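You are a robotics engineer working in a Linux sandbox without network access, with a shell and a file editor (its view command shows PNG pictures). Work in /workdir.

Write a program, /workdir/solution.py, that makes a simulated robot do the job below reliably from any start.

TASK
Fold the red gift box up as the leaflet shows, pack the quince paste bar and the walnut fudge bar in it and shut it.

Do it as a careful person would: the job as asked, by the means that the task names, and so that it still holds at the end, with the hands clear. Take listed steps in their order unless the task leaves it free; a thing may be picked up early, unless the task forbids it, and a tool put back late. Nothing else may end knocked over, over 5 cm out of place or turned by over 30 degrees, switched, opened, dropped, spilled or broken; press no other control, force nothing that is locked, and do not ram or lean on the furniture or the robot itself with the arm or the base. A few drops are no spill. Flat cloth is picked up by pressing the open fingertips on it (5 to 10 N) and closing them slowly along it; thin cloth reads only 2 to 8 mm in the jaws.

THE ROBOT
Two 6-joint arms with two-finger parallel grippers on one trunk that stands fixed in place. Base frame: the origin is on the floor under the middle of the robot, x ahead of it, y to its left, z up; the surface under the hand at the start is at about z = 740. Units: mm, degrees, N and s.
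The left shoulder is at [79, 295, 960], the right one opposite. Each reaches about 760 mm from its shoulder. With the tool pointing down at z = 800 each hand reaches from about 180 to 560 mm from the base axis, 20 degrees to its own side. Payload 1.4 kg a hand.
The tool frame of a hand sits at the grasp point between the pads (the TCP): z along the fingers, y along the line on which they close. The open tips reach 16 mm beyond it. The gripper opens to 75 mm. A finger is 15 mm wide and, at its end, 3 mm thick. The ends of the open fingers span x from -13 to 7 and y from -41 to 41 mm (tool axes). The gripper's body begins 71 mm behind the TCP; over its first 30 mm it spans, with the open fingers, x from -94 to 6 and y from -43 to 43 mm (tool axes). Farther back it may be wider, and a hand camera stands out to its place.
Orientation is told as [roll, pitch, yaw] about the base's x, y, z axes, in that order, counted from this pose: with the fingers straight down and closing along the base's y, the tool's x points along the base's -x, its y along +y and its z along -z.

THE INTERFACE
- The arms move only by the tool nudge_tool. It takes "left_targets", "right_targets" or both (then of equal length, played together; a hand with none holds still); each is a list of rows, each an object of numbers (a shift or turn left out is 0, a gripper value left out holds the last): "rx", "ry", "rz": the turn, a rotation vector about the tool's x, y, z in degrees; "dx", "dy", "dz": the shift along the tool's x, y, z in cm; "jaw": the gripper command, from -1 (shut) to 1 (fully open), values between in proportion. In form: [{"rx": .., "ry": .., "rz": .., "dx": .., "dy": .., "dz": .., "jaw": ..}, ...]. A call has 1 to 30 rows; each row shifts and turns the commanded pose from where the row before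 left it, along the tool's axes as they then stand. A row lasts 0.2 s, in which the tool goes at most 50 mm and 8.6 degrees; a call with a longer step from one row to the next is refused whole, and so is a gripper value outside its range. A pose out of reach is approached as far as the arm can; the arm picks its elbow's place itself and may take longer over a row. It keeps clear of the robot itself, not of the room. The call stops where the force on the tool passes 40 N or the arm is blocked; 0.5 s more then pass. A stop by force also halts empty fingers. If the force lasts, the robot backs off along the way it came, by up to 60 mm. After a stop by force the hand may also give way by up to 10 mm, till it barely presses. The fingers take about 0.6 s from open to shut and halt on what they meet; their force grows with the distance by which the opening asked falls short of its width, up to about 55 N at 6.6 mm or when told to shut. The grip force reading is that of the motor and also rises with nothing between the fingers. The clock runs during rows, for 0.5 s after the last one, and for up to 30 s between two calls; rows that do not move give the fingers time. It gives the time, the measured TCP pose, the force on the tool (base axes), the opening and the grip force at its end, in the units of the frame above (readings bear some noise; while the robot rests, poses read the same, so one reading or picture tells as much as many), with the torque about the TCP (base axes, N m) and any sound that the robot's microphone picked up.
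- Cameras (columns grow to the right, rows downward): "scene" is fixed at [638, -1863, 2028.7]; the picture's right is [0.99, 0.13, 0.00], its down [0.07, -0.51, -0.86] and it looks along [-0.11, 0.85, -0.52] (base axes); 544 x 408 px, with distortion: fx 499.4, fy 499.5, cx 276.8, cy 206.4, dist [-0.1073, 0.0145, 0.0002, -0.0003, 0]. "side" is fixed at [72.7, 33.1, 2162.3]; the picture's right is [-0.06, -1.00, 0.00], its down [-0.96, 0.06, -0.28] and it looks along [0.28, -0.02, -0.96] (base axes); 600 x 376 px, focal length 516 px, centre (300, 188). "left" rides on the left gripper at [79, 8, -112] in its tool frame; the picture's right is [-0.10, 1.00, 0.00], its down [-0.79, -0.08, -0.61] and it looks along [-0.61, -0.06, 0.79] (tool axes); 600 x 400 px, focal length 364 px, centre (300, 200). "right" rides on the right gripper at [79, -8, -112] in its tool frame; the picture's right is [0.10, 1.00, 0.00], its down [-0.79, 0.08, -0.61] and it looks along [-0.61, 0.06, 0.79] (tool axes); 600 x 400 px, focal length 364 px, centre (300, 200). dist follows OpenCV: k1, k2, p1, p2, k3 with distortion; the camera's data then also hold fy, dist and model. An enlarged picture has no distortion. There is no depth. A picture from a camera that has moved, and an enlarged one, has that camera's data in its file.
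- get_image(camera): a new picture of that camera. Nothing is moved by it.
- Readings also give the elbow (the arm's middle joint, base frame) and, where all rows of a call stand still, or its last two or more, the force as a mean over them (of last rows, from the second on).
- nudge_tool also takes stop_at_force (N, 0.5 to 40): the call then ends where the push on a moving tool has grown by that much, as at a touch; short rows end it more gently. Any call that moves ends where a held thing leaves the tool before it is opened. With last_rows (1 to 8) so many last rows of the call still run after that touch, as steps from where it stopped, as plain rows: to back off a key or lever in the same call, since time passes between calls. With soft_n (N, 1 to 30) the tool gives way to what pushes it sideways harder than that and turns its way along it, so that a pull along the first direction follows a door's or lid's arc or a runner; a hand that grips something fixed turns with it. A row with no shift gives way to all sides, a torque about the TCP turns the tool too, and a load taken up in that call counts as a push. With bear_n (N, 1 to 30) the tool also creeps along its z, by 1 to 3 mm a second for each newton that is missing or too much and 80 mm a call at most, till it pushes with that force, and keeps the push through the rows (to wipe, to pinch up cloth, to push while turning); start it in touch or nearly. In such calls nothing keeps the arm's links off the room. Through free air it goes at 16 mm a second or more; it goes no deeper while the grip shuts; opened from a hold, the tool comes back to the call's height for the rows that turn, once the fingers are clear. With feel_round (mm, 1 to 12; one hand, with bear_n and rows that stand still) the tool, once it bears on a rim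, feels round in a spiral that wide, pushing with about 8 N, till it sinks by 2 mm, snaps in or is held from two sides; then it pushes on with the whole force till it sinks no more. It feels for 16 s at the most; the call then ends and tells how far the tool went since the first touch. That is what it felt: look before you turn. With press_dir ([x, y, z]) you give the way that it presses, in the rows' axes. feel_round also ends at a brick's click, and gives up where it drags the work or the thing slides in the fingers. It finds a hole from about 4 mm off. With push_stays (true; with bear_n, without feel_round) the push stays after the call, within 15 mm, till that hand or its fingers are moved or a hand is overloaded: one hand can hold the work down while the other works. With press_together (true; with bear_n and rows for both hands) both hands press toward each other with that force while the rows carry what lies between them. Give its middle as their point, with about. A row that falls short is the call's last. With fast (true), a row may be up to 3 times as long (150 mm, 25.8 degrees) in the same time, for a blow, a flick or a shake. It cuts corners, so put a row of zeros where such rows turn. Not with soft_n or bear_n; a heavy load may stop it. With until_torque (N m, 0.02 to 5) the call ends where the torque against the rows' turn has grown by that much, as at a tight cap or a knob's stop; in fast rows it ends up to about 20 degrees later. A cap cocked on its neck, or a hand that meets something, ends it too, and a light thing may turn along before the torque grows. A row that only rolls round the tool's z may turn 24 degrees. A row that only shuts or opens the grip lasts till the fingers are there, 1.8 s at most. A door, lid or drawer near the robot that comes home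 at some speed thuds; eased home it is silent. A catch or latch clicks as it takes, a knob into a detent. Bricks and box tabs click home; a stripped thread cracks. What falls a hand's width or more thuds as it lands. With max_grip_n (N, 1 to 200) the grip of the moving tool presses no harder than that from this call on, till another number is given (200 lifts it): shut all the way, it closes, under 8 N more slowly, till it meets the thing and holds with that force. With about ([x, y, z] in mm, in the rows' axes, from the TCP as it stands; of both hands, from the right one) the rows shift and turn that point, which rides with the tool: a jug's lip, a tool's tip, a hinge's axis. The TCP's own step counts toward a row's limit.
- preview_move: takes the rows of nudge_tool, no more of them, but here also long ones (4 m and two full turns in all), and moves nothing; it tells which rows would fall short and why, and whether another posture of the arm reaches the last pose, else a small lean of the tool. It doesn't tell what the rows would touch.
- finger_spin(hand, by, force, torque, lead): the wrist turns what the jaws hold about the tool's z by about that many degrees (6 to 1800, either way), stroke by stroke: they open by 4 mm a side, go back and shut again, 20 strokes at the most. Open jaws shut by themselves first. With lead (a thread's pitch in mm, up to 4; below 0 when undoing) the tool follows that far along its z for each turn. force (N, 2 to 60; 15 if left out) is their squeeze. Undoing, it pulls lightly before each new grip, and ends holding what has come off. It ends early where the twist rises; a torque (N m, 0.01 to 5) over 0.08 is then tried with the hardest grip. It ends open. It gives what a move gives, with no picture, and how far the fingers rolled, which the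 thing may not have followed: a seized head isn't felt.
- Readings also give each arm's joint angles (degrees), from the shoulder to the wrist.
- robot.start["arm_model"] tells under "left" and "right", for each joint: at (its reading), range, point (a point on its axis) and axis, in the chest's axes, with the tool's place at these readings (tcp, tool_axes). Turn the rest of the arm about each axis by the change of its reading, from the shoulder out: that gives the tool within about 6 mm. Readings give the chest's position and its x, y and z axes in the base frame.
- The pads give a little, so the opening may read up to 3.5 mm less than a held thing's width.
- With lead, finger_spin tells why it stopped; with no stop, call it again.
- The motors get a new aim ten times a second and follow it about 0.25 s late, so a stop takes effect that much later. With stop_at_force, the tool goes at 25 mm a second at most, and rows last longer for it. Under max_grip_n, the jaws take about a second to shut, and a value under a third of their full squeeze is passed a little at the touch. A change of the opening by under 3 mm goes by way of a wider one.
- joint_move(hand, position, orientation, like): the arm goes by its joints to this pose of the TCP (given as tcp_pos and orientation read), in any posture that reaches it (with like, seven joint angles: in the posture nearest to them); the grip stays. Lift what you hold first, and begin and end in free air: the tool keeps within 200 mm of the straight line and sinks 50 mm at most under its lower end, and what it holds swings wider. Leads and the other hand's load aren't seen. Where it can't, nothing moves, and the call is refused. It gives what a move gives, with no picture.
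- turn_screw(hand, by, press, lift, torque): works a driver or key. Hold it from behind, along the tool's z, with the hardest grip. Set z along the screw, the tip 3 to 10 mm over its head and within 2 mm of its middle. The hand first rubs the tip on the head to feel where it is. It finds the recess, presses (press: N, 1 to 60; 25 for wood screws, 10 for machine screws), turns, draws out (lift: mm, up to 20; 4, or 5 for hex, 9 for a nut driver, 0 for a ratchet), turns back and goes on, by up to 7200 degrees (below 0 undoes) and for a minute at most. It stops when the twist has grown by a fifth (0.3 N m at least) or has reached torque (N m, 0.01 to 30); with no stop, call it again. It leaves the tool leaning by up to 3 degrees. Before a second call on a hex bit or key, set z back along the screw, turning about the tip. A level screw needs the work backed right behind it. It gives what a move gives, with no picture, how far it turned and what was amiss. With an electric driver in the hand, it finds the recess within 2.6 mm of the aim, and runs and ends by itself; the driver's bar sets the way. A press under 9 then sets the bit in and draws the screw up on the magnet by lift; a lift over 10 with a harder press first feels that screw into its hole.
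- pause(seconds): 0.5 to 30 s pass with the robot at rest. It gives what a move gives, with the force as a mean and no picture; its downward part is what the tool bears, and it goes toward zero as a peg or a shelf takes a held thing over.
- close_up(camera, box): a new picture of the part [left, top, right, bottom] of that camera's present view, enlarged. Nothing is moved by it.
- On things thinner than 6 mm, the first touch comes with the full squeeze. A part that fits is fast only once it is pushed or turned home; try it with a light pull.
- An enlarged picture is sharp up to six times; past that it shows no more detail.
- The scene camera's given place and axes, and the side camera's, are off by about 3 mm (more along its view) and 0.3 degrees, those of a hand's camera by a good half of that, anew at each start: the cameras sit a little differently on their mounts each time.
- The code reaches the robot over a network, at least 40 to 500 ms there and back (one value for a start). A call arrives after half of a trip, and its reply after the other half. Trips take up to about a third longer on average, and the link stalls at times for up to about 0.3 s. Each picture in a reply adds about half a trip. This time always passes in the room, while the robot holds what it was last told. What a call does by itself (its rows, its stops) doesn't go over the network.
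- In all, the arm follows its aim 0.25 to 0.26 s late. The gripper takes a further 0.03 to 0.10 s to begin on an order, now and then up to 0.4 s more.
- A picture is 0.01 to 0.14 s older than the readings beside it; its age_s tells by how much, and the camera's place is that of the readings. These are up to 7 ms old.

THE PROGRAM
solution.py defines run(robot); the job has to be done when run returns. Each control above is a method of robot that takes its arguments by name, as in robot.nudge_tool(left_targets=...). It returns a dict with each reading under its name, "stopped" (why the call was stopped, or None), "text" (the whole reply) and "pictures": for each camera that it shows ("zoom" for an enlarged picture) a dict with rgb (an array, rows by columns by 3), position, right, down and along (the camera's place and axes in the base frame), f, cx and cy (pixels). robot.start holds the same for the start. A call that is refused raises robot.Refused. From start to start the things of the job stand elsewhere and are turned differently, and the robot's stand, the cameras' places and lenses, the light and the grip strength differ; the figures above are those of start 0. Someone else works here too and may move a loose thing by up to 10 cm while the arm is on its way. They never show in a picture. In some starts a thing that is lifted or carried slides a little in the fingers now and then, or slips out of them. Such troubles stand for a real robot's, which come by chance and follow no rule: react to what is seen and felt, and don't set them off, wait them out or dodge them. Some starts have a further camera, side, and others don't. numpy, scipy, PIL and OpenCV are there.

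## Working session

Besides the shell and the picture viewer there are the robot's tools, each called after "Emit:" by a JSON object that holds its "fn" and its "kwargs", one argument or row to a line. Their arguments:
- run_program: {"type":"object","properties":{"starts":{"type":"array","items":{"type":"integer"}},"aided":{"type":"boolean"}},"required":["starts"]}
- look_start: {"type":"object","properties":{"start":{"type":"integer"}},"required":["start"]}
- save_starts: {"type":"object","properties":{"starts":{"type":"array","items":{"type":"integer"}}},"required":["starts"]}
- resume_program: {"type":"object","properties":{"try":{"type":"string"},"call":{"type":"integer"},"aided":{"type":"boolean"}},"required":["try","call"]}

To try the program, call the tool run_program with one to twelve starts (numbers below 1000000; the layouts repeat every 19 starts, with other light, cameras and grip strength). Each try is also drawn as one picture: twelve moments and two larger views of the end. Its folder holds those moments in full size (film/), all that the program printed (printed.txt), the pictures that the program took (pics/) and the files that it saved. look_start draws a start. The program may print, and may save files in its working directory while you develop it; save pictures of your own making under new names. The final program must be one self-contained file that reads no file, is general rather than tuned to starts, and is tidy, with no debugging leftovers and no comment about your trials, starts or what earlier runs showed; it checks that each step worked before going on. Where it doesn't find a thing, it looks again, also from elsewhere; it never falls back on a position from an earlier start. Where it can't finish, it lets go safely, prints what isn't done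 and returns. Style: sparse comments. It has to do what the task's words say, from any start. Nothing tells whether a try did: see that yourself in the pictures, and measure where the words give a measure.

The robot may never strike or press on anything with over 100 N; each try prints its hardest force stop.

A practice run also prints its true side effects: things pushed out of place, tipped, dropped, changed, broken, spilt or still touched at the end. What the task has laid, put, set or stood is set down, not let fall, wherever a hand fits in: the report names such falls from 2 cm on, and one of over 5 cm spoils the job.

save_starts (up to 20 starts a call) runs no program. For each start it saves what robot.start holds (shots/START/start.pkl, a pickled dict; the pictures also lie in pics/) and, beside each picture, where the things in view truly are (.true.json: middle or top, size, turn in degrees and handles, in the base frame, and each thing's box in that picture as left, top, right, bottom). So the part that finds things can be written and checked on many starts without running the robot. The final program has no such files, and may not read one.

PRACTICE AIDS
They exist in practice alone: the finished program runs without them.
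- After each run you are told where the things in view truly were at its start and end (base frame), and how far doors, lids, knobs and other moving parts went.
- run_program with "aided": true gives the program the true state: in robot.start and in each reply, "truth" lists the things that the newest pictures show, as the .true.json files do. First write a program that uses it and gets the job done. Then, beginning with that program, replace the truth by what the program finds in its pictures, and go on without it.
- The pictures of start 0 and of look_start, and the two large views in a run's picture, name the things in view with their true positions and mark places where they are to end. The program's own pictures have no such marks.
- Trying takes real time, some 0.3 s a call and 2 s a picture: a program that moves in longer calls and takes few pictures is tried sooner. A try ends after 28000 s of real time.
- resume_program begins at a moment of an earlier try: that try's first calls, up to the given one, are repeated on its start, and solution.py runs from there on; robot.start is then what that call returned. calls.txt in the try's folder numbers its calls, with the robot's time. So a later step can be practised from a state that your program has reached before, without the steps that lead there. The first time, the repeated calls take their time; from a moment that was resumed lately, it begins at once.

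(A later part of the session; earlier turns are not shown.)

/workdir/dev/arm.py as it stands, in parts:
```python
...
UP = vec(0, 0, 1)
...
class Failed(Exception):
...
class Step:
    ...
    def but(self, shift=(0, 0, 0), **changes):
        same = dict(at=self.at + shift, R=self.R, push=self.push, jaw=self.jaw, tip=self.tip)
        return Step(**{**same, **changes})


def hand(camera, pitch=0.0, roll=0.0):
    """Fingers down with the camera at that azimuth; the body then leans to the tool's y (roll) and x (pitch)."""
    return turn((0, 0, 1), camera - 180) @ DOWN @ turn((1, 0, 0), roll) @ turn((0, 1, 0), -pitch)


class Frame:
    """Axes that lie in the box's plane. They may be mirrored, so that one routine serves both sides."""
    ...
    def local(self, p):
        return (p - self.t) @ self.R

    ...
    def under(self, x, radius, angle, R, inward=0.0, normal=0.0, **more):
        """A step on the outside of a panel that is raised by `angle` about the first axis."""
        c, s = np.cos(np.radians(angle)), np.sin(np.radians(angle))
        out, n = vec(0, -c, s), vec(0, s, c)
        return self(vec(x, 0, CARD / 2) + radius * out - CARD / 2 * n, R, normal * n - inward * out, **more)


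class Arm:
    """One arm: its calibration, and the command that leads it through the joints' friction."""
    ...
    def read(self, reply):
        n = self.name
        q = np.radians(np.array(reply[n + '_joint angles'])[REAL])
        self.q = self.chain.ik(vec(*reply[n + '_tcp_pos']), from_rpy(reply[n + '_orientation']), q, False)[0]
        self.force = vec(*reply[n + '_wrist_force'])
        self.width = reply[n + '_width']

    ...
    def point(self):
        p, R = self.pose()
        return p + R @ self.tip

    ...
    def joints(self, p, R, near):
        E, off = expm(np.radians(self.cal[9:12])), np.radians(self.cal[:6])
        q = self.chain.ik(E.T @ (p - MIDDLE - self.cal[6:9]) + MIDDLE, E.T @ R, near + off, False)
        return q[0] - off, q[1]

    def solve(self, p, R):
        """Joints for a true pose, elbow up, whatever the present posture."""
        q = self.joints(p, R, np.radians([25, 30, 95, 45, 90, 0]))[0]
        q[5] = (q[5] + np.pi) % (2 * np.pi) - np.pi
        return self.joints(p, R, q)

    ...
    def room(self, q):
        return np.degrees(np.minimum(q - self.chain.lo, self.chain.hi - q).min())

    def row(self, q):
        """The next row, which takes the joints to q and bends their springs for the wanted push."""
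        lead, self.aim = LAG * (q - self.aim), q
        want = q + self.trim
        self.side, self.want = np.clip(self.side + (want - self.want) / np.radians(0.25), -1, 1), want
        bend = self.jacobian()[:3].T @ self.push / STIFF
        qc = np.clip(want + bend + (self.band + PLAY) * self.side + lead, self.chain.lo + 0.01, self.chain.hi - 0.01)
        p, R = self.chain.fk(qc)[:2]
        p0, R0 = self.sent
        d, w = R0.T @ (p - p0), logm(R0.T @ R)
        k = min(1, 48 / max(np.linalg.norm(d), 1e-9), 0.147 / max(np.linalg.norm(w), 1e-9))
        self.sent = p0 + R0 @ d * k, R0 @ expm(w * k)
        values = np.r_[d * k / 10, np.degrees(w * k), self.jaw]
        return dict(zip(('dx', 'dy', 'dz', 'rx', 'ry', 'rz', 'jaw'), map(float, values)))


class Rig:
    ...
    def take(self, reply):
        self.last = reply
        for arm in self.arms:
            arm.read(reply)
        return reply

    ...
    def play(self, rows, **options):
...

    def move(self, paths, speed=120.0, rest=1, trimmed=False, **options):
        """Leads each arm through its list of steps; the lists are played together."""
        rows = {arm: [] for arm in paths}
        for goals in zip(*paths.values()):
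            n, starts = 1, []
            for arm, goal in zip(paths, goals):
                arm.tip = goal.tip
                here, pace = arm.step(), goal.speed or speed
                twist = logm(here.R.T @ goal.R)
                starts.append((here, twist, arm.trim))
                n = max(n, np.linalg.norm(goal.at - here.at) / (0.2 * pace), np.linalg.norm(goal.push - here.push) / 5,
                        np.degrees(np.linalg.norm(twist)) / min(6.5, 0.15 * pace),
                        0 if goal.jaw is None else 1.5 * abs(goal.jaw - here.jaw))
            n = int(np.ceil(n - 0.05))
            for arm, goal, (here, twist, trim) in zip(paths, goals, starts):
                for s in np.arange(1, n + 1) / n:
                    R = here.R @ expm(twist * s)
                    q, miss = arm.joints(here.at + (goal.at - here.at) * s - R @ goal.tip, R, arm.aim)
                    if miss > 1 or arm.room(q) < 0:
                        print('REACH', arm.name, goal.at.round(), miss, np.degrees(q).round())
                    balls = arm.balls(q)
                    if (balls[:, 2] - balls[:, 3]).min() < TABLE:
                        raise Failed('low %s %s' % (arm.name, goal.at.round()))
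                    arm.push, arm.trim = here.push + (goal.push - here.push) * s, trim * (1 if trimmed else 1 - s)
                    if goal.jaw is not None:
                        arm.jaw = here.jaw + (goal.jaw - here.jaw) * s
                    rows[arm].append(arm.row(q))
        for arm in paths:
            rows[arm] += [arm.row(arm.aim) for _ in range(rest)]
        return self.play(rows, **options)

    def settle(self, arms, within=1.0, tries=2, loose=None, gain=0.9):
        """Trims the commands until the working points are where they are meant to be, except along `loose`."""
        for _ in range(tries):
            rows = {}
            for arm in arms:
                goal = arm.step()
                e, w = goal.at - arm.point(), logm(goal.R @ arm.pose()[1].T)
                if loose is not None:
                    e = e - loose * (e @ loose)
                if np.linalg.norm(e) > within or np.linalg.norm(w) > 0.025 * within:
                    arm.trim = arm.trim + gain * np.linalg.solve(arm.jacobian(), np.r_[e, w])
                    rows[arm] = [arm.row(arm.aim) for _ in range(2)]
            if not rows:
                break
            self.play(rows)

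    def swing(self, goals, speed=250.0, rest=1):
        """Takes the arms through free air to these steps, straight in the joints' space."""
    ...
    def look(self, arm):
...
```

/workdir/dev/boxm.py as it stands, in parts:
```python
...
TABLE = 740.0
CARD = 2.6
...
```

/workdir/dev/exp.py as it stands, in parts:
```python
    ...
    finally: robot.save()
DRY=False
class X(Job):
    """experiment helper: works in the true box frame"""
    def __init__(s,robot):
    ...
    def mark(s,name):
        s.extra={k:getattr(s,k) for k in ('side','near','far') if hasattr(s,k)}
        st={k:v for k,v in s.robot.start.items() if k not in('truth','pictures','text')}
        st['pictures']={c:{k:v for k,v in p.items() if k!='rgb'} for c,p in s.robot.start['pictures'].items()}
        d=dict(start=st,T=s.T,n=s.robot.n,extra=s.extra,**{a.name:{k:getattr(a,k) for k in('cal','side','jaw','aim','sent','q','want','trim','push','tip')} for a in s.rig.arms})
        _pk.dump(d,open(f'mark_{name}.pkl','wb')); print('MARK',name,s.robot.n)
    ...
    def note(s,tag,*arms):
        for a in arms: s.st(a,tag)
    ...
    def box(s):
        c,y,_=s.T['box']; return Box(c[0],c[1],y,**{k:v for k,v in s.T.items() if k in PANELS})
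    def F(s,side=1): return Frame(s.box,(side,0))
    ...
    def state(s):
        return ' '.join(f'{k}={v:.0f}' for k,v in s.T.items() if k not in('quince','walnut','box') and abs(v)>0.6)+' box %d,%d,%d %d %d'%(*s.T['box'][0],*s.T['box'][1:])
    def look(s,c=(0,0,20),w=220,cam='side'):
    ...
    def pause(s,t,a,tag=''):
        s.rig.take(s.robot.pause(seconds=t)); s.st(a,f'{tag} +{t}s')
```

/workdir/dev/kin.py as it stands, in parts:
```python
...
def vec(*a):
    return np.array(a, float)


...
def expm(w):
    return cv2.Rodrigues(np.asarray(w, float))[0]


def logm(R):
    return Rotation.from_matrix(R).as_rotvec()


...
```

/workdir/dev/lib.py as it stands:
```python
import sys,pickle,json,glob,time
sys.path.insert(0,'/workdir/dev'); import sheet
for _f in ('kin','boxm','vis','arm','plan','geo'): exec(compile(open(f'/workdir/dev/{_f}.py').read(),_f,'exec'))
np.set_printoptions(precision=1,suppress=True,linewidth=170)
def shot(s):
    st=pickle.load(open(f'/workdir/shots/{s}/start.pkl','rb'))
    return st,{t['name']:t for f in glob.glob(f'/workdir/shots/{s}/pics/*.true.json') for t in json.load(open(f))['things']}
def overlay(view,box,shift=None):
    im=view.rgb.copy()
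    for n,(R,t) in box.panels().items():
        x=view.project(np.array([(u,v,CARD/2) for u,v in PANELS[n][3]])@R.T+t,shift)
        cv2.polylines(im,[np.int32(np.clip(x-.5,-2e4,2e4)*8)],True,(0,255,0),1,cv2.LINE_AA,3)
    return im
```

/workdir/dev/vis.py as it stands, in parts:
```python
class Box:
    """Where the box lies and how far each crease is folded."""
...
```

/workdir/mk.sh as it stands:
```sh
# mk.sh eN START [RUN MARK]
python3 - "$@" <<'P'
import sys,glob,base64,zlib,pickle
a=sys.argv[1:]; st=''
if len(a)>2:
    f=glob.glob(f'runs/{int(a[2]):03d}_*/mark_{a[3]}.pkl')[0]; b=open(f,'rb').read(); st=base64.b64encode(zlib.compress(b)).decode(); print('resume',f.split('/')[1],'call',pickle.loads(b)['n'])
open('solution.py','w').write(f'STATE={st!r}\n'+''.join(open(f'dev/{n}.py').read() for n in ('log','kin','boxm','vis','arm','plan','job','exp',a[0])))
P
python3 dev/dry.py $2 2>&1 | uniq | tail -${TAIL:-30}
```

```bash
cd /workdir; cat >> dev/job.py <<'E'

    def hold(self, arm, step, force=18):
        """Presses the closed fingers on the card."""
        self.rig.move({arm: [step.but(12 * UP, jaw=-1), step.but(speed=35), step.but(-3 * UP, push=-force * UP)]}, 100)

    def unhold(self, arm, height=60):
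        step = arm.step()
        self.rig.move({arm: [step.but(4 * UP, push=(0, 0, 0)), step.but(-step.R[:, 2] * height, push=(0, 0, 0))]}, 120)

    def catch_edge(self, arm, F, x, radius, force=7):
        """Gets a fingertip under the free edge of a flat panel and raises it by a centimetre.

        The first stroke drags the edge up by a millimetre, which stays; the second one finds that gap."""
        def at(inward, height, roll, push=(0, 0, 0), speed=None):
            return F((x, inward - radius, height), hand(180, 0, -roll), push, 1, PAD, speed)

        for _ in range(4):
            self.rig.move({arm: [at(-9, 14, 8), at(-9, 0, 8, speed=35), at(-9, -3, 8, (0, 0, -3)),
                                 at(2, -3, 8, (0, 4, -3), 20), at(3, -4, 8, (0, 7, -12)), at(3, -3, 20, (0, 7, -6)),
                                 at(3, -1, 35, (0, 7, -1)), at(3, 1, 35), at(-8, 3, 30)]}, 100)
            self.note('scoop', arm)
            self.rig.move({arm: [at(-8, 2, 12), at(-8, -3, 12, (0, 0, -3), 35), at(2, -3, 12, (0, 4, -3), 20),
                                 at(3, -3, 12, (0, force, -1)), at(3, 3, 14, (0, force, 0.5), 30),
                                 at(3, 9, 17, (0, force, 1.5), 30)]}, 100)
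            self.note('catch', arm)
            if F.local(arm.point())[1] + radius < 3 + 1.3 * force:
                return
            self.rig.move({arm: [at(5, 20, 12), at(-12, 20, 8)]}, 100)
        raise Failed('an edge of the blank could not be lifted')

    def raise_walls(self):
        side, x = self.side, -30
        lid_arm, front_arm = self.arms[::side]
        base, front, back = (Frame(self.box, (side, 0), (0, s), (0, v)) for s, v in ((1, 0), (1, -54.1), (-1, 54.1)))
        press = base((x, 0, CARD), hand(180, 10, 38), jaw=-1, tip=(0, -3, 16.5))
        self.rig.swing({lid_arm: press.but(50 * UP), front_arm: front((x, -75, 60), hand(180, 0, -8), jaw=1, tip=PAD)})
        self.hold(lid_arm, press)
        self.catch_edge(front_arm, front, x, 65)

        def bend(radius, angle, roll, inward, normal, jaw=1):
            return front.under(x, radius, angle, hand(180, 0, -roll), inward, normal, jaw=jaw, tip=(0, -18.75 * (jaw + 1), 16.5))
        self.rig.move({front_arm: [bend(62, 16, 24, 6, 3), bend(61, 28, 36, 4, 5), bend(50, 45, 45, 2, 6),
                                   bend(50, 65, 45, 0, 6, 0.5), bend(50, 85, 45, 0, 6, 0), bend(50, 100, 45, 0, 6, 0)]}, 60)
        self.note('front up', front_arm)
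        self.rig.move({front_arm: [bend(50, 75, 45, 0, 1, 0), bend(52, 50, 45, 0, 0, 0), bend(75, 35, 45, 0, 0, 0),
                                   bend(110, 35, 30, 0, 0, -1), bend(130, 70, 30, 0, 0, -1)]}, 150)
        self.unhold(lid_arm, 90)
        self.note('front off', front_arm)
        self.mark('front')

    def raise_back(self):
        side, x = self.side, -30
        lid_arm, front_arm = self.arms[::side]
        base, front, back = (Frame(self.box, (side, 0), (0, s), (0, v)) for s, v in ((1, 0), (1, -54.1), (-1, 54.1)))
        press = base((x, 5, CARD), hand(180, 10, -30), jaw=-1, tip=(0, 3, 16.5))
        self.rig.swing({front_arm: press.but(70 * UP), lid_arm: back((x, -240, 60), hand(180, 0, -8), jaw=1, tip=PAD)})
        self.hold(front_arm, press)
        self.catch_edge(lid_arm, back, x, 229.4, 4)

        def curl(radius, angle, roll, inward=0):
            return back.under(x, radius, angle, hand(180, 0, -roll), inward, 0, tip=PAD)
        self.rig.move({lid_arm: [curl(227, 6, 32, 3), curl(224, 13, 50, 2), curl(212, 22, 55), curl(208, 35, 50), curl(206, 48, 45)]}, 80)
        self.note('curl', lid_arm)
        self.rig.move({lid_arm: [curl(208, 33, 50), curl(214, 18, 55), curl(250, 10, 50), curl(260, 15, 50)]}, 150)
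        self.note('curl off', lid_arm)

        def bend(radius, angle, roll, normal=0, **more):
            return back.under(x, radius, angle, hand(180, 5, -roll), 0, normal, jaw=-1, tip=(0, 3, 16.5), **more)
        self.rig.move({lid_arm: [bend(255, 15, 55), bend(245, 3, 55), bend(210, 3.5, 55, speed=60), bend(205, 15, 60),
                                 bend(200, 30, 60), bend(190, 45, 60)]}, 120)
        self.note('under', lid_arm)
        self.rig.move({lid_arm: [bend(140, 50, 60, 1), bend(95, 55, 58, 3), bend(60, 60, 55, 5), bend(50, 70, 50, 6),
                                 bend(50, 85, 45, 6), bend(50, 100, 40, 6)]}, 70)
        self.note('back up', lid_arm)
        self.mark('back')

    def squeeze_walls(self):
        side, x = self.side, -15
        lid_arm, front_arm = self.arms[::side]
        base, front, back = (Frame(self.box, (side, 0), (0, s), (0, v)) for s, v in ((1, 0), (1, -54.1), (-1, 54.1)))

        def bend(F, radius, angle, roll, normal=0, **more):
            return F.under(x, radius, angle, hand(180, 0, -roll), 0, normal, jaw=-1, tip=(0, 3, 16.5), **more)
        self.rig.move({lid_arm: [bend(back, 48, 80, 45, 1), bend(back, 48, 55, 55)]}, 80)
        self.unhold(front_arm, 110)
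        self.rig.move({front_arm: [bend(front, 115, 50, 50), bend(front, 85, 25, 60), bend(front, 48, 40, 60)]}, 150)
        self.note('ready', *self.arms)
        way = ((60, 0.5, 60, 52), (80, 2, 62, 45), (100, 4, 66, 38), (120, 6, 70, 30), (140, 7, 70, 25))
        self.rig.move({front_arm: [bend(front, 46, a, roll, n) for a, n, roll, _ in way],
                       lid_arm: [bend(back, 46, a, roll, n) for a, n, _, roll in way]}, 50)
        self.note('squeezed', *self.arms)
        self.rig.take(self.robot.pause(seconds=6))
        self.look((0, 0, 50), 200, 'scene')
        self.note('held', *self.arms)
        way = ((46, 115, 68, 30), (46, 90, 62, 40), (60, 55, 55, 45), (100, 40, 45, 45))
        self.rig.move({front_arm: [bend(front, r, a, roll) for r, a, roll, _ in way],
                       lid_arm: [bend(back, r, a, roll) for r, a, _, roll in way]}, 80)
        self.note('released', *self.arms)
        self.mark('walls')
E
sed -i '1i PAD = vec(0, -37.5, 16.5)\n\n' dev/job.py
python3 - <<'E'
s=open('/workdir/dev/arm.py').read()
s=s.replace("same = dict(at=self.at + shift, R=self.R, push=self.push, jaw=self.jaw, tip=self.tip)","same = dict(at=self.at + shift, R=self.R, push=self.push, jaw=self.jaw, tip=self.tip, speed=self.speed)")
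open('/workdir/dev/arm.py','w').write(s)
E
cat > dev/e16.py <<'E'
def go(robot):
    x=X(robot); x.raise_walls(); x.raise_back(); x.squeeze_walls()
E
sh mk.sh e16 17 28 S
```

```text
resume 028_start17 call 40
Traceback (most recent call last):
  File "/workdir/dev/dry.py", line 38, in <module>
    ns["DRY"]=True; f=Fake(); os.chdir('/tmp'); ns['run'](f); print('sim time',f.t)
                                                ~~~~~~~~~^^^
  File "<string>", line 812, in run
  File "<string>", line 880, in go
  File "<string>", line 735, in raise_walls
  File "<string>", line 726, in catch_edge
Failed: an edge of the blank could not be lifted
```

```bash
cd /workdir; sed -i "s/^ns\[\"DRY\"\]=True;/ns['Arm'].pose=lambda s:s.true(s.aim)\nns[\"DRY\"]=True;/" dev/dry.py; sh mk.sh e16 17 28 S
```

```text
resume 028_start17 call 40
REACH left [474. 160. 894.] 0.007093367792536945 [  5.  79.   2. 113.  44. -22.]
REACH left [474. 160. 894.] 0.12507196986017743 [  6.  72.  13. 107.  46. -19.]
REACH left [485. 194. 853.] 2.43271549688561 [  4.  77.   9. 110.  44. -23.]
REACH left [485. 194. 853.] 7.5081510482029605 [  1.  79.  11. 109.  42. -27.]
REACH left [494. 222. 806.] 19.008318977827184 [ -1.  80.  17. 107.  41. -32.]
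REACH left [494. 222. 806.] 30.58912394745301 [ -3.  84.  17. 108.  40. -37.]
REACH left [507. 262. 783.] 18.097881757314717 [ -5.  79.  28. 101.  43. -37.]
REACH left [507. 262. 783.] 33.19022671405923 [ -6.  79.  28.  99.  45. -38.]
REACH left [509. 267. 807.] 18.258478062840314 [ -7.  78.  28. 101.  45. -38.]
REACH left [509. 267. 807.] 37.69990017297301 [ -7.  77.  28. 102.  46. -38.]
REACH left [507. 262. 806.] 11.528584048269074 [ -8.  89.   7. 112.  44. -40.]
REACH left [507. 262. 806.] 29.63144152779149 [-10.  90.   7. 111.  42. -41.]
REACH left [507. 262. 806.] 42.791114254703146 [-11.  92.   7. 111.  40. -42.]
REACH left [507. 260. 753.] 13.292713164666772 [-11.  97.   0. 112.  40. -42.]
REACH left [507. 260. 753.] 26.703121219884125 [-11.  99.   0. 110.  40. -42.]
REACH left [507. 260. 753.] 38.89130267948466 [-11. 101.   0. 108.  40. -42.]
REACH left [496. 227. 753.] 0.8497820413181093 [-10.  94.  13. 101.  40. -41.]
REACH left [496. 227. 753.] 7.984066718580372 [ -9.  93.  15.  99.  40. -40.]
REACH left [496. 227. 753.] 18.0526048797717 [ -8.  95.  12. 100.  39. -38.]
REACH left [496. 227. 753.] 18.055324738789135 [ -7. 102.  -3. 107.  39. -37.]
REACH left [492. 216. 793.] 6.434459483862512 [ -7. 101.  -3. 110.  37. -38.]
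REACH left [492. 216. 793.] 21.100010454595402 [ -7.  99.  -3. 114.  35. -40.]
REACH left [485. 193. 840.] 0.00315109155101099 [ -6.  94.   4. 111.  34. -39.]
REACH left [485. 193. 840.] 1.57735485184534 [ -5.  87.  16. 105.  34. -38.]
REACH left [485. 193. 840.] 9.421011584790428 [ -4.  86.  15. 107.  33. -37.]
REACH left [473. 156. 875.] 0.001907989832923506 [ -3.  78.  27. 101.  33. -34.]
REACH left [473. 156. 875.] 0.001144767967378382 [ -2.  74.  32.  98.  32. -32.]
REACH left [473. 156. 875.] 0.008313204624908772 [ -0.  71.  35.  95.  32. -30.]
REACH left [459. 114. 848.] 0.0004402606925312113 [  1.  69.  42.  90.  31. -28.]
sim time 66.30000000000025
```

Emit:
{"fn": "resume_program", "kwargs": {
  "try": "028_start17",
  "call": 40,
  "aided": true
}}

```text
start 17: the program crashed; ended at 137 s after 15 calls; force stops 1, the hardest at 40 N; side effects: gift box is still touched; gift box lid is still touched; picture: runs/035_start17/film.png
truly, at the start (base frame, mm): red gift box middle [458.0, -45.0, 741.0], turned -49.0 degrees; quince paste bar middle [435.0, 341.0, 749.0], turned -130.0 degrees; red gift box inside top [461.0, -43.0, 743.0], turned -49.0 degrees; walnut fudge bar middle [392.0, -300.0, 749.0], turned -36.0 degrees; red gift box left inner wall middle [333.0, 101.0, 741.0], turned to 0.0 degrees (shut 90.0, open 0.0); red gift box left wall top middle [356.0, 74.0, 741.0], turned to 0.0 degrees (shut 90.0, open 0.0); red gift box left front ear middle [322.0, -18.0, 741.0], turned to -0.0 degrees (shut 90.0, open 0.0); red gift box left outer wall middle [379.0, 47.0, 741.0], turned to -0.0 degrees (shut 90.0, open 0.0); red gift box left back ear middle [452.0, 93.0, 741.0], turned to 0.0 degrees (shut 90.0, open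 0.0); red gift box front wall middle [392.0, -101.0, 741.0], turned to 0.0 degrees (shut 90.0, open 0.0); red gift box left lid wing middle [522.0, 143.0, 741.0], turned to 0.0 degrees (shut 90.0, open 0.0); red gift box back wall middle [524.0, 11.0, 741.0], turned to -0.0 degrees (shut 90.0, open 0.0); red gift box right front ear middle [464.0, -183.0, 741.0], turned to -0.0 degrees (shut 90.0, open 0.0); red gift box lid middle [588.0, 66.0, 741.0], turned to -0.0 degrees (shut 90.0, open 0.0); red gift box right outer wall middle [536.0, -137.0, 741.0], turned to -0.0 degrees (shut 90.0, open 0.0)
truly, at the end (base frame, mm): red gift box middle [442.0, -33.0, 741.0], turned -20.0 degrees; quince paste bar middle [435.0, 341.0, 749.0], turned -130.0 degrees; red gift box inside top [444.0, -29.0, 743.0], turned -20.0 degrees; walnut fudge bar middle [392.0, -300.0, 749.0], turned -36.0 degrees; red gift box lid middle [500.0, 128.0, 741.0], turned to 0.0 degrees (shut 90.0, open 0.0); red gift box back wall middle [471.0, 49.0, 741.0], turned to -0.0 degrees (shut 90.0, open 0.0); red gift box front wall middle [417.0, -103.0, 766.0], turned to 50.5 degrees (shut 90.0, open 0.0); red gift box left outer wall middle [328.0, 8.0, 742.0], turned to 0.0 degrees (shut 90.0, open 0.0); red gift box right lid wing middle [595.0, 94.0, 742.0], turned to 0.6 degrees (shut 90.0, open 0.0); red gift box left front ear middle [315.0, -66.0, 765.0], turned to 0.0 degrees (shut 90.0, open 0.0); red gift box right back ear middle [573.0, 10.0, 742.0], turned to 0.1 degrees (shut 90.0, open 0.0); red gift box tuck flap middle [527.0, 205.0, 742.0], turned to 0.2 degrees (shut 90.0, open 0.0); red gift box left back ear middle [368.0, 84.0, 742.0], turned to 0.1 degrees (shut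 90.0, open 0.0); red gift box left lid wing middle [405.0, 162.0, 742.0], turned to 0.6 degrees (shut 90.0, open 0.0); red gift box left wall top middle [295.0, 20.0, 742.0], turned to -0.0 degrees (shut 90.0, open 0.0); red gift box right outer wall middle [556.0, -74.0, 741.0], turned to 0.0 degrees (shut 90.0, open 0.0)
truly, parts that move: red gift box left inner wall turns from 90 (shut) to 0 (open) degrees: 0 at the start, 0 to 0 on the way, -0 at the end; red gift box left wall top turns from 90 (shut) to 0 (open) degrees: 0 at the start, 0 to 0 on the way, -0 at the end; red gift box left front ear turns from 90 (shut) to 0 (open) degrees: -0 at the start, -0 to -0 on the way, 0 at the end; red gift box left outer wall turns from 90 (shut) to 0 (open) degrees: -0 at the start, -0 to -0 on the way, 0 at the end; red gift box left back ear turns from 90 (shut) to 0 (open) degrees: 0 at the start, 0 to 0.1 on the way, 0.1 at the end; red gift box front wall turns from 90 (shut) to 0 (open) degrees: 0 at the start, 0 to 102.7 on the way, 50.5 at the end; red gift box left lid wing turns from 90 (shut) to 0 (open) degrees: 0 at the start, 0 to 0.6 on the way, 0.6 at the end; red gift box back wall turns from 90 (shut) to 0 (open) degrees: -0 at the start, -0 to 2.3 on the way, -0 at the end
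) F (5 2 0) w0.2 | front=50 box 443,-33,741 -19 0
REACH left [461. 114. 848.] 0.0029267845417054773 [  1.  94.  -9. 117.  32. -29.]
REACH left [461. 114. 848.] 0.0003369562216115822 [  2.  97. -16. 118.  31. -27.]
REACH left [461. 114. 848.] 0.006699813676993769 [  4. 101. -21. 118.  31. -25.]
REACH left [461. 114. 848.] 0.0036093158728542946 [  5. 103. -25. 117.  30. -22.]
REACH left [449.  80. 818.] 0.002182267312344818 [  6. 105. -29. 116.  31. -20.]
REACH left [449.  80. 818.] 0.0016193401365872699 [  7. 108. -32. 115.  31. -18.]
REACH left [449.  80. 818.] 0.0012900093592294849 [  8. 110. -34. 114.  31. -15.]
REACH left [449.  80. 818.] 0.0010828322683867407 [  9. 111. -37. 113.  31. -13.]
REACH left [441.  57. 793.] 0.0012592050928852063 [ 11. 113. -39. 111.  32. -11.]
REACH left [441.  57. 793.] 0.001118260848222364 [ 12. 115. -41. 109.  33.  -8.]
REACH left [441.  57. 793.] 0.0010168450550748585 [ 13. 117. -43. 108.  34.  -6.]
REACH left [437.  45. 788.] 4.470618779082425e-05 [ 16. 117. -46. 106.  39.  -2.]
REACH left [433.  33. 791.] 4.062764041210294e-05 [ 18. 116. -48. 106.  44.   1.]
REACH left [429.  21. 791.] 0.00836533111354752 [ 21. 115. -48. 106.  50.   5.]
real time 86.3 calls 55
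Traceback (most recent call last):
  File "solution.py", line 812, in run
    try: go(robot)
         ~~^^^^^^^
  File "solution.py", line 880, in go
    x=X(robot); x.raise_walls(); x.raise_back(); x.squeeze_walls()
                                 ~~~~~~~~~~~~^^
  File "solution.py", line 769, in raise_back
    self.rig.move({lid_arm: [bend(140, 50, 60, 1), bend(95, 55, 58, 3), bend(60, 60, 55, 5), bend(50, 70, 50, 6),
    ~~~~~~~~~~~~~^^^^^^^^^^^^^^^^^^^^^^^^^^^^^^^^^^^^^^^^^^^^^^^^^^^^^^^^^^^^^^^^^^^^^^^^^^^^^^^^^^^^^^^^^^^^^^^^
  File "solution.py", line 533, in move
    return self.play(rows, **options)
           ~~~~~~~~~^^^^^^^^^^^^^^^^^
  File "solution.py", line 499, in play
    raise Failed(reply['stopped'])
<run_path>.Failed: stopped in row 14 (left hand): the force on the tool passed its limit at 40 N (the readings are from after the stop); the commanded pose is now the measured one
```

```bash
cd /workdir; grep -v REACH runs/035_start17/printed.txt | head -20
cat > dev/t20.py <<'E'
from lib import *
st,T=shot(17); L,R=Arm('left',st),Arm('right',st)
for x0,y0,yaw in ((443,-33,-19),(425,-30,-10),(425,-30,0),(400,-40,0),(400,-40,10),(450,-60,0)):
  b=Box(x0,y0,yaw); Fb=Frame(b,(1,0),(0,-1),(0,54.1))
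  for U,cam,pitch in ((-30,180,0),(-50,180,20),(-50,180,35),(-50,200,20)):
    out=[]
    for r,th,roll in ((229,0,8),(229,0,35),(224,13,50),(206,48,45),(245,3,55),(190,45,60),(95,55,58),(50,70,50)):
        s=Fb.under(U,r,th,hand(cam,pitch,-roll),tip=(0,-37.5 if r>200 and r<240 else 0,16.5)); q,m=L.solve(s.p,s.R); out.append(f'{L.room(q):4.0f}' if m<1 else '   X')
    print(x0,y0,yaw,'|',U,cam,pitch,''.join(out))
E
python3 dev/t20.py
```

```text
scoop r 43 tip (-30 -129 1) err (1 2 2) rot (1 -1 0) F (-1 -1 -2) w74.9 | front=1 box 443,-34,741 -19 0
catch r 44 tip (-33 -115 9) err (5 0 0) rot (0 -1 0) F (3 -1 -3) w74.9 | front=9 box 443,-34,741 -19 0
front up r 45 tip (-33 -43 53) err (4 -4 -2) rot (0 -1 0) F (-3 -6 1) w38.0 | front=103 box 443,-34,741 -19 0
front off r 47 tip (-29 -101 124) err (1 1 -1) rot (1 0 0) F (1 0 -3) w0.0 | front=51 box 442,-33,742 -19 0
MARK front 47
scoop l 50 tip (-28 286 2) err (-2 5 1) rot (2 1 -1) F (8 2 0) w74.5 | front=51 box 442,-33,741 -19 0
catch l 51 tip (-27 277 16) err (-3 4 -7) rot (1 1 0) F (-9 2 1) w75.0 | front=51 back=2 lid=2 box 442,-33,741 -19 0
curl l 52 tip (44 211 138) err (-78 -19 14) rot (-4 19 0) F (0 1 -1) w74.6 | front=51 box 442,-33,741 -19 0
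curl off l 53 tip (1 320 55) err (-70 -33 8) rot (-9 18 1) F (-4 -3 1) w74.6 | front=50 box 443,-33,741 -19 0
under l 54 tip (41 214 95) err (-72 -25 40) rot (-8 23 0) F (5 2 0) w0.2 | front=50 box 443,-33,741 -19 0
real time 86.3 calls 55
Traceback (most recent call last):
  File "solution.py", line 812, in run
    try: go(robot)
         ~~^^^^^^^
  File "solution.py", line 880, in go
443 -33 -19 | -30 180 0   29   6   X -18   X   X  14  31
443 -33 -19 | -50 180 20   70  49  35  40  24  26  30  40
443 -33 -19 | -50 180 35   52  46  32  42  26  27  36  47
443 -33 -19 | -50 200 20   63  30  -1   9   X -11  26  35
425 -30 -10 | -30 180 0   44  34  16  16   6  13  30  38
425 -30 -10 | -50 180 20   53  50  35  44  31  27  35  46
425 -30 -10 | -50 180 35   36  40  35  44  27  32  31  33
425 -30 -10 | -50 200 20   54  48  26  29  14  20  28  37
425 -30 0 | -30 180 0   53  51  38  34  32  28  31  41
425 -30 0 | -50 180 20   41  39  37  48  31  31  34  38
425 -30 0 | -50 180 35   25  22  24  31  30  21  20  25
425 -30 0 | -50 200 20   40  49  35  41  34  26  31  41
400 -40 0 | -30 180 0   57  53  39  39  36  28  32  42
400 -40 0 | -50 180 20   35  33  36  42  31  32  28  33
400 -40 0 | -50 180 35   20  16  17  27  25  15  15  21
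400 -40 0 | -50 200 20   35  44  35  42  33  26  32  43
400 -40 10 | -30 180 0   50  43  38  46  34  29  37  48
400 -40 10 | -50 180 20   26  16  16  30  22  14  17  25
400 -40 10 | -50 180 35   13   1  -0  19   6   1   9  18
400 -40 10 | -50 200 20   24  26  32  41  32  29  32  38
450 -60 0 | -30 180 0   49  51  38  36  35  28  32  42
450 -60 0 | -50 180 20   49  44  39  52  31  34  41  46
450 -60 0 | -50 180 35   32  27  27  37  33  26  28  34
450 -60 0 | -50 200 20   48  49  35  42  32  26  32  43
```

```bash
cd /workdir; python3 - <<'E'
s=open('dev/arm.py').read()
a=s.index('    def move(self, paths'); b=s.index('    def settle(')
s=s[:a]+'''    def move(self, paths, speed=120.0, rest=1, trimmed=False, **options):
        """Leads each arm through its list of steps; the lists are played together."""
        now, tracks = {arm: (arm.step(), arm.aim) for arm in paths}, {arm: [] for arm in paths}
        for goals in zip(*paths.values()):
            n, legs = 1, []
            for arm, goal in zip(paths, goals):
                here, pace = now[arm][0], goal.speed or speed
                start, twist = here.p + here.R @ goal.tip, logm(here.R.T @ goal.R)
                goal = goal.but(jaw=here.jaw) if goal.jaw is None else goal
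                legs.append((arm, here, goal, start, twist))
                n = max(n, np.linalg.norm(goal.at - start) / (0.2 * pace), np.linalg.norm(goal.push - here.push) / 5,
                        np.degrees(np.linalg.norm(twist)) / min(6.5, 0.15 * pace), 1.5 * abs(goal.jaw - here.jaw))
            n = int(np.ceil(n - 0.05))
            for arm, here, goal, start, twist in legs:
                q = now[arm][1]
                for s in np.arange(1, n + 1) / n:
                    R = here.R @ expm(twist * s)
                    q, miss = arm.joints(start + (goal.at - start) * s - R @ goal.tip, R, q)
                    arm.check(q, miss, goal)
                    tracks[arm].append((q, here.push + (goal.push - here.push) * s, here.jaw + (goal.jaw - here.jaw) * s, goal.tip))
                now[arm] = goal, q
        rows = {arm: [] for arm in paths}
        for arm, track in tracks.items():
            for q, arm.push, arm.jaw, arm.tip in track + track[-1:] * rest:
                arm.trim = arm.trim * (1 if trimmed else 0.7)
                rows[arm].append(arm.row(q))
        return self.play(rows, **options)

'''+s[b:]
s=s.replace('''            if miss > 1 or arm.room(q) < 0:
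                print('REACH', arm.name, goals[arm].at.round(), miss, np.degrees(q).round())
''','''            arm.check(q, miss, goals[arm])
''')
s=s.replace('''    def row(self, q):''','''    def check(self, q, miss, goal):
        balls = self.balls(q)
        if miss > 1 or self.room(q) < 0 or (balls[:, 2] - balls[:, 3]).min() < TABLE:
            raise Failed('the %s hand cannot reach %s' % (self.name, goal.at.round()) + dbg(self, q, miss))

    def comfort(self, steps):
        """The least room, in degrees, that the joints keep to their limits at these steps."""
        return min(self.room(q) - 10 * miss for step in steps for q, miss in [self.solve(step.p, step.R)])

    def row(self, q):''')
open('dev/arm.py','w').write(s)
s=open('dev/exp.py').read()
s=s.replace("DRY=False\n","DRY=False\ndef dbg(a,q,m): b=a.balls(q); return f' miss {m:.0f} q {np.degrees(q).round()} low {(b[:,2]-b[:,3]).min()-TABLE:.0f}'\n")
open('dev/exp.py','w').write(s)
s=open('dev/job.py').read()
s=s.replace("PAD = vec(0, -37.5, 16.5)","PAD = vec(7, -37.5, 16.5)\nTOE = vec(7, 3, 16.5)")
s=s.replace("def catch_edge(self, arm, F, x, radius, force=7):","def catch_edge(self, arm, F, x, radius, pitch, force=7):").replace("hand(180, 0, -roll), push, 1, PAD","hand(180, pitch, -roll), push, 1, PAD")
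s=s.replace("self.catch_edge(front_arm, front, x, 65)","self.catch_edge(front_arm, front, x, 65, 0)")
a=s.index('    def raise_back'); b=s.index('    def squeeze_walls')
t=s[a:b]
t=t.replace("        self.rig.swing(","""        pitch = max((5, 15, 25), key=lambda p: lid_arm.comfort(
            [back.under(x, r, a, hand(180, p, -roll)) for r, a, roll in ((240, 0, 8), (255, 5, 55), (200, 45, 60))]) - 0.3 * p)
        print('pitch', pitch)
        self.rig.swing(""").replace("hand(180, 0, -","hand(180, pitch, -").replace("hand(180, 5, -","hand(180, pitch, -").replace("229.4, 4)","229.4, pitch, 4)").replace("tip=(0, 3, 16.5)","tip=TOE")
s=s[:a]+t+s[b:]
open('dev/job.py','w').write(s)
E
cat > dev/e16.py <<'E'
def go(robot):
    x=X(robot); x.raise_back(); x.squeeze_walls()
E
sh mk.sh e16 17 35 front
```

```text
resume 035_start17 call 47
sim time 45.80000000000001
```

Emit:
{"fn": "resume_program", "kwargs": {
  "try": "035_start17",
  "call": 47,
  "aided": true
}}

```text
start 17: the program ran to its end; ended at 156 s after 15 calls; force stops 0; side effects: none; picture: runs/036_start17/film.png
truly, at the start (base frame, mm): red gift box middle [458.0, -45.0, 741.0], turned -49.0 degrees; quince paste bar middle [435.0, 341.0, 749.0], turned -130.0 degrees; red gift box inside top [461.0, -43.0, 743.0], turned -49.0 degrees; walnut fudge bar middle [392.0, -300.0, 749.0], turned -36.0 degrees; red gift box left inner wall middle [333.0, 101.0, 741.0], turned to 0.0 degrees (shut 90.0, open 0.0); red gift box left wall top middle [356.0, 74.0, 741.0], turned to 0.0 degrees (shut 90.0, open 0.0); red gift box left front ear middle [322.0, -18.0, 741.0], turned to -0.0 degrees (shut 90.0, open 0.0); red gift box left outer wall middle [379.0, 47.0, 741.0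], turned to -0.0 degrees (shut 90.0, open 0.0); red gift box left back ear middle [452.0, 93.0, 741.0], turned to 0.0 degrees (shut 90.0, open 0.0); red gift box front wall middle [392.0, -101.0, 741.0], turned to 0.0 degrees (shut 90.0, open 0.0); red gift box left lid wing middle [522.0, 143.0, 741.0], turned to 0.0 degrees (shut 90.0, open 0.0); red gift box back wall middle [524.0, 11.0, 741.0], turned to -0.0 degrees (shut 90.0, open 0.0); red gift box right front ear middle [464.0, -183.0, 741.0], turned to -0.0 degrees (shut 90.0, open 0.0); red gift box lid middle [588.0, 66.0, 741.0], turned to -0.0 degrees (shut 90.0, open 0.0); red gift box right outer wall middle [536.0, -137.0, 741.0], turned to -0.0 degrees (shut 90.0, open 0.0)
truly, at the end (base frame, mm): red gift box middle [460.0, 24.0, 742.0], turned -21.0 degrees; quince paste bar middle [435.0, 341.0, 749.0], turned -130.0 degrees; red gift box inside top [462.0, 28.0, 743.0], turned -21.0 degrees; walnut fudge bar middle [392.0, -300.0, 749.0], turned -36.0 degrees; red gift box back wall middle [491.0, 105.0, 741.0], turned to -0.0 degrees (shut 90.0, open 0.0); red gift box lid middle [521.0, 184.0, 742.0], turned to 0.0 degrees (shut 90.0, open 0.0); red gift box left back ear middle [389.0, 143.0, 742.0], turned to 0.1 degrees (shut 90.0, open 0.0); red gift box left lid wing middle [427.0, 220.0, 742.0], turned to 0.0 degrees (shut 90.0, open 0.0); red gift box front wall middle [433.0, -45.0, 766.0], turned to 50.1 degrees (shut 90.0, open 0.0); red gift box right back ear middle [592.0, 65.0, 742.0], turned to 0.0 degrees (shut 90.0, open 0.0); red gift box left outer wall middle [347.0, 68.0, 742.0], turned to -0.0 degrees (shut 90.0, open 0.0); red gift box right lid wing middle [616.0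, 148.0, 742.0], turned to 0.1 degrees (shut 90.0, open 0.0); red gift box left front ear middle [332.0, -6.0, 765.0], turned to 0.0 degrees (shut 90.0, open 0.0); red gift box right outer wall middle [573.0, -19.0, 741.0], turned to -0.0 degrees (shut 90.0, open 0.0); red gift box tuck flap middle [551.0, 260.0, 742.0], turned to -0.1 degrees (shut 90.0, open 0.0); red gift box left wall top middle [314.0, 80.0, 741.0], turned to 0.0 degrees (shut 90.0, open 0.0)
truly, parts that move: red gift box left inner wall turns from 90 (shut) to 0 (open) degrees: 0 at the start, 0 to 0 on the way, -0 at the end; red gift box left wall top turns from 90 (shut) to 0 (open) degrees: 0 at the start, 0 to 0 on the way, 0 at the end; red gift box left front ear turns from 90 (shut) to 0 (open) degrees: -0 at the start, -0 to -0 on the way, 0 at the end; red gift box left outer wall turns from 90 (shut) to 0 (open) degrees: -0 at the start, -0 to 0.1 on the way, -0 at the end; red gift box left back ear turns from 90 (shut) to 0 (open) degrees: 0 at the start, 0 to 0.1 on the way, 0.1 at the end; red gift box front wall turns from 90 (shut) to 0 (open) degrees: 0 at the start, 0 to 102 on the way, 50.1 at the end; red gift box left lid wing turns from 90 (shut) to 0 (open) degrees: 0 at the start, 0 to 0 on the way, 0 at the end; red gift box back wall turns from 90 (shut) to 0 (open) degrees: -0 at the start, -0 to 1.3 on the way, -0 at the end
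pitch 25
scoop l 50 tip (-30 287 1) err (0 5 2) rot (1 1 1) F (4 1 0) w74.7 | front=50 box 442,-33,741 -19 0
catch l 51 tip (-27 278 9) err (-3 2 0) rot (0 0 0) F (0 2 -2) w74.9 | front=50 back=1 lid=1 box 442,-33,741 -19 0
curl l 52 tip (-30 194 150) err (0 -1 3) rot (0 0 0) F (4 3 1) w74.6 | front=50 box 442,-33,741 -19 0
curl off l 53 tip (-35 305 67) err (5 1 1) rot (0 -1 1) F (-1 -1 -3) w74.6 | front=50 tuck=1 box 443,-33,741 -19 0
under l 54 tip (-31 190 131) err (0 -1 4) rot (0 0 0) F (4 4 0) w0.0 | front=50 box 443,-33,741 -19 0
back up l 55 tip (-50 24 49) err (19 22 1) rot (3 -3 3) F (-1 -1 -3) w0.0 | front=50 box 443,-33,741 -19 0
MARK back 55
ready l 58 tip (-17 87 41) err (2 -3 -1) rot (0 -1 0) F (-6 -1 1) w0.0 | front=50 box 442,-34,742 -19 0
ready r 58 tip (-12 -89 32) err (-2 -2 0) rot (-1 1 0) F (-2 -1 3) w0.0 | front=50 box 442,-34,742 -19 0
squeezed l 59 tip (-22 -53 21) err (11 13 10) rot (1 -2 1) F (-7 2 1) w0.0 | front=50 box 460,24,742 -21 0
squeezed r 59 tip (-8 -78 18) err (-1 -1 14) rot (2 1 2) F (-1 -1 3) w0.0 | front=50 box 460,24,742 -21 0
   look front=50 box 460,24,742 -21 0
held l 61 tip (-22 -54 21) err (11 14 11) rot (1 -2 1) F (-6 1 1) w0.0 | front=50 box 460,24,742 -21 0
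held r 61 tip (-8 -78 18) err (-2 -2 14) rot (2 1 2) F (0 -1 2) w0.0 | front=50 box 460,24,742 -21 0
released l 62 tip (-17 73 67) err (2 -2 -3) rot (0 0 0) F (-8 -3 0) w0.0 | front=50 box 460,24,742 -21 0
released r 62 tip (-9 -193 63) err (4 2 1) rot (1 -1 0) F (-1 -1 -2) w0.0 | front=50 box 460,24,742 -21 0
MARK walls 62
real time 72.6 calls 62
```

```bash
cd /workdir; python3 - <<'E'
s=open('dev/job.py').read()
s=s.replace("radius, pitch, force=7):","radius, pitch, rise=2, force=7):")
s=s.replace("""                                 at(3, -1, 35, (0, 7, -1)), at(3, 1, 35), at(-8, 3, 30)]}, 100)
""","""                                 at(3, -1, 30, (0, 7, -1)), at(3, rise, 30, (0, 7, 0), 30)]}, 100)
            self.note('scoop up', arm)
            self.rig.move({arm: [at(2, rise, 30), at(-8, rise + 1, 30, speed=40)]}, 100)
""")
s=s.replace("229.4, pitch, 4)","229.4, pitch, 20, 6)")
s=s.replace("self.rig.move({lid_arm: [curl(227, 6, 32, 3), curl(224, 13, 50, 2), curl(212, 22, 55), curl(208, 35, 50), curl(206, 48, 45)]}, 80)",
"""for st in [curl(226, 6, 28, 5), curl(223, 13, 42, 4), curl(212, 22, 52, 3), curl(208, 35, 50, 1), curl(206, 48, 45)]:
            self.rig.move({lid_arm: [st]}, 80); self.note('curl', lid_arm)
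        assert DRY or self.box['back'] > 10""")
open('dev/job.py','w').write(s)
s=open('dev/exp.py').read().replace('{k}={v:.0f}','{k}={v:.{int(abs(v)<3)}f}').replace('abs(v)>0.6','abs(v)>0.45')
open('dev/exp.py','w').write(s)
E
sh mk.sh e16 17 35 front
```

```text
resume 035_start17 call 47
sim time 50.90000000000008
```

Emit:
{"fn": "resume_program", "kwargs": {
  "try": "035_start17",
  "call": 47,
  "aided": true
}}

```text
start 17: the program crashed; ended at 130 s after 10 calls; force stops 0; side effects: gift box is still touched; picture: runs/037_start17/film.png
truly, at the start (base frame, mm): red gift box middle [458.0, -45.0, 741.0], turned -49.0 degrees; quince paste bar middle [435.0, 341.0, 749.0], turned -130.0 degrees; red gift box inside top [461.0, -43.0, 743.0], turned -49.0 degrees; walnut fudge bar middle [392.0, -300.0, 749.0], turned -36.0 degrees; red gift box left inner wall middle [333.0, 101.0, 741.0], turned to 0.0 degrees (shut 90.0, open 0.0); red gift box left wall top middle [356.0, 74.0, 741.0], turned to 0.0 degrees (shut 90.0, open 0.0); red gift box left front ear middle [322.0, -18.0, 741.0], turned to -0.0 degrees (shut 90.0, open 0.0); red gift box left outer wall middle [379.0, 47.0, 741.0], turned to -0.0 degrees (shut 90.0, open 0.0); red gift box left back ear middle [452.0, 93.0, 741.0], turned to 0.0 degrees (shut 90.0, open 0.0); red gift box front wall middle [392.0, -101.0, 741.0], turned to 0.0 degrees (shut 90.0, open 0.0); red gift box left lid wing middle [522.0, 143.0, 741.0], turned to 0.0 degrees (shut 90.0, open 0.0); red gift box back wall middle [524.0, 11.0, 741.0], turned to -0.0 degrees (shut 90.0, open 0.0); red gift box right front ear middle [464.0, -183.0, 741.0], turned to -0.0 degrees (shut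 90.0, open 0.0); red gift box lid middle [588.0, 66.0, 741.0], turned to -0.0 degrees (shut 90.0, open 0.0); red gift box right outer wall middle [536.0, -137.0, 741.0], turned to -0.0 degrees (shut 90.0, open 0.0)
truly, at the end (base frame, mm): red gift box middle [443.0, -33.0, 741.0], turned -19.0 degrees; quince paste bar middle [435.0, 341.0, 749.0], turned -130.0 degrees; red gift box inside top [444.0, -29.0, 743.0], turned -19.0 degrees; walnut fudge bar middle [392.0, -300.0, 749.0], turned -36.0 degrees; red gift box front wall middle [418.0, -103.0, 766.0], turned to 50.2 degrees (shut 90.0, open 0.0); red gift box left outer wall middle [328.0, 7.0, 741.0], turned to 0.0 degrees (shut 90.0, open 0.0); red gift box back wall middle [471.0, 49.0, 742.0], turned to 0.2 degrees (shut 90.0, open 0.0); red gift box left front ear middle [315.0, -66.0, 765.0], turned to 0.0 degrees (shut 90.0, open 0.0); red gift box left back ear middle [368.0, 84.0, 742.0], turned to 0.0 degrees (shut 90.0, open 0.0); red gift box left wall top middle [295.0, 19.0, 742.0], turned to -0.0 degrees (shut 90.0, open 0.0); red gift box right outer wall middle [557.0, -73.0, 741.0], turned to 0.0 degrees (shut 90.0, open 0.0); red gift box right front ear middle [521.0, -139.0, 765.0], turned to 0.0 degrees (shut 90.0, open 0.0); red gift box left inner wall middle [261.0, 31.0, 742.0], turned to -0.0 degrees (shut 90.0, open 0.0); red gift box right back ear middle [573.0, 11.0, 742.0], turned to 0.0 degrees (shut 90.0, open 0.0); red gift box lid middle [499.0, 129.0, 742.0], turned to -0.4 degrees (shut 90.0, open 0.0); red gift box right wall top middle [591.0, -85.0, 742.0], turned to 0.2 degrees (shut 90.0, open 0.0)
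truly, parts that move: red gift box left inner wall turns from 90 (shut) to 0 (open) degrees: 0 at the start, 0 to 0 on the way, -0 at the end; red gift box left wall top turns from 90 (shut) to 0 (open) degrees: 0 at the start, 0 to 0 on the way, -0 at the end; red gift box left front ear turns from 90 (shut) to 0 (open) degrees: -0 at the start, -0 to -0 on the way, 0 at the end; red gift box left outer wall turns from 90 (shut) to 0 (open) degrees: -0 at the start, -0 to -0 on the way, 0 at the end; red gift box left back ear turns from 90 (shut) to 0 (open) degrees: 0 at the start, 0 to 0 on the way, 0 at the end; red gift box front wall turns from 90 (shut) to 0 (open) degrees: 0 at the start, 0 to 50.2 on the way, 50.2 at the end; red gift box left lid wing turns from 90 (shut) to 0 (open) degrees: 0 at the start, 0 to 0 on the way, 0 at the end; red gift box back wall turns from 90 (shut) to 0 (open) degrees: -0 at the start, -0 to 3 on the way, 0.2 at the end
pitch 25
scoop up l 50 tip (-27 276 15) err (-3 4 5) rot (0 1 1) F (0 5 -2) w75.2 | front=50 back=1.8 lid=2.3 box 442,-33,741 -19 0
scoop l 51 tip (-31 291 21) err (1 0 0) rot (0 0 0) F (-2 -2 1) w74.7 | front=50 box 442,-33,741 -19 0
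catch l 52 tip (-31 277 9) err (1 3 0) rot (1 0 -1) F (-2 3 -1) w75.1 | front=50 back=1.2 lid=1.5 box 442,-33,741 -19 0
curl l 53 tip (-32 276 22) err (2 3 2) rot (0 0 0) F (-6 2 0) w75.1 | front=50 back=3 lid=3 tuck=0.6 box 442,-33,741 -19 0
curl l 54 tip (-34 253 50) err (4 19 0) rot (4 -1 2) F (-5 -3 2) w74.7 | front=50 tuck=1.1 box 442,-33,741 -19 0
curl l 55 tip (-35 237 79) err (4 14 0) rot (3 -2 1) F (-4 -4 0) w74.7 | front=50 tuck=1.1 box 443,-33,741 -19 0
curl l 56 tip (-32 224 116) err (1 1 4) rot (0 -1 0) F (2 2 0) w74.7 | front=50 tuck=1.1 box 443,-33,741 -19 0
curl l 57 tip (-30 194 150) err (-1 -2 4) rot (0 0 0) F (3 3 1) w74.7 | front=50 tuck=1.1 box 443,-33,741 -19 0
real time 40.1 calls 57
Traceback (most recent call last):
  File "solution.py", line 825, in run
    try: go(robot)
         ~~^^^^^^^
  File "solution.py", line 894, in go
    x=X(robot); x.raise_back(); x.squeeze_walls()
                ~~~~~~~~~~~~^^
  File "solution.py", line 772, in raise_back
    assert DRY or self.box['back'] > 10
           ^^^^^^^^^^^^^^^^^^^^^^^^^^^^
AssertionError
```

```bash
cd /workdir; python3 - <<'E'
s=open('dev/job.py').read()
a=s.index('    def catch_edge'); b=s.index('    def raise_walls')
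s=s[:a]+'''    def catch_edge(self, arm, F, x, radius, pitch, stroke, force=7):
        """Gets a fingertip under the free edge of a flat panel and raises it by a centimetre.

        The first stroke (inward, height, roll) drags the edge up, which leaves a gap that the second one finds."""
        def at(inward, height, roll, push=(0, 0, 0), speed=None):
            return F((x, inward - radius, height), hand(180, pitch, -roll), push, 1, PAD, speed)

        for _ in range(4):
            _, top, roll = stroke[-1]
            self.rig.move({arm: [at(-10, 14, 8), at(-10, 0, 8, speed=35), at(-10, -3, 8, (0, 0, -3)),
                                 at(2, -3, 8, (0, 4, -3), 20), at(3, -4, 8, (0, force, -12)), at(3, -3, 10, (0, force, -3))]
                           + [at(*point, (0, force, 0), 35) for point in stroke]}, 100)
            self.note('scoop up', arm)
            self.rig.move({arm: [at(2, top * 0.7, roll), at(-10, top * 0.7 + 1, roll, speed=40)]}, 100)
            self.note('scoop', arm)
            self.rig.move({arm: [at(-10, 8, 12), at(-10, -3, 12, (0, 0, -3), 35), at(2, -3, 12, (0, 4, -3), 20),
                                 at(3, -3, 12, (0, force, -1)), at(3, 3, 14, (0, force, 0.5), 30),
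                                 at(3, 9, 17, (0, force, 1.5), 30)]}, 100)
            self.note('catch', arm)
            if F.local(arm.point())[1] + radius < 5 + 1.3 * force:
                return
            self.rig.move({arm: [at(5, 20, 12), at(-12, 20, 8)]}, 100)
        raise Failed('an edge of the blank could not be lifted')

'''+s[b:]
s=s.replace("x, 65, 0)","x, 65, 0, [(3, -2, 22), (3, 1, 35)])").replace("229.4, pitch, 20, 6)","229.4, pitch, [(4, 20, 8), (9, 45, 8)], 6)")
open('dev/job.py','w').write(s)
E
sh mk.sh e16 17 35 front
```

```text
resume 035_start17 call 47
sim time 51.30000000000008
```

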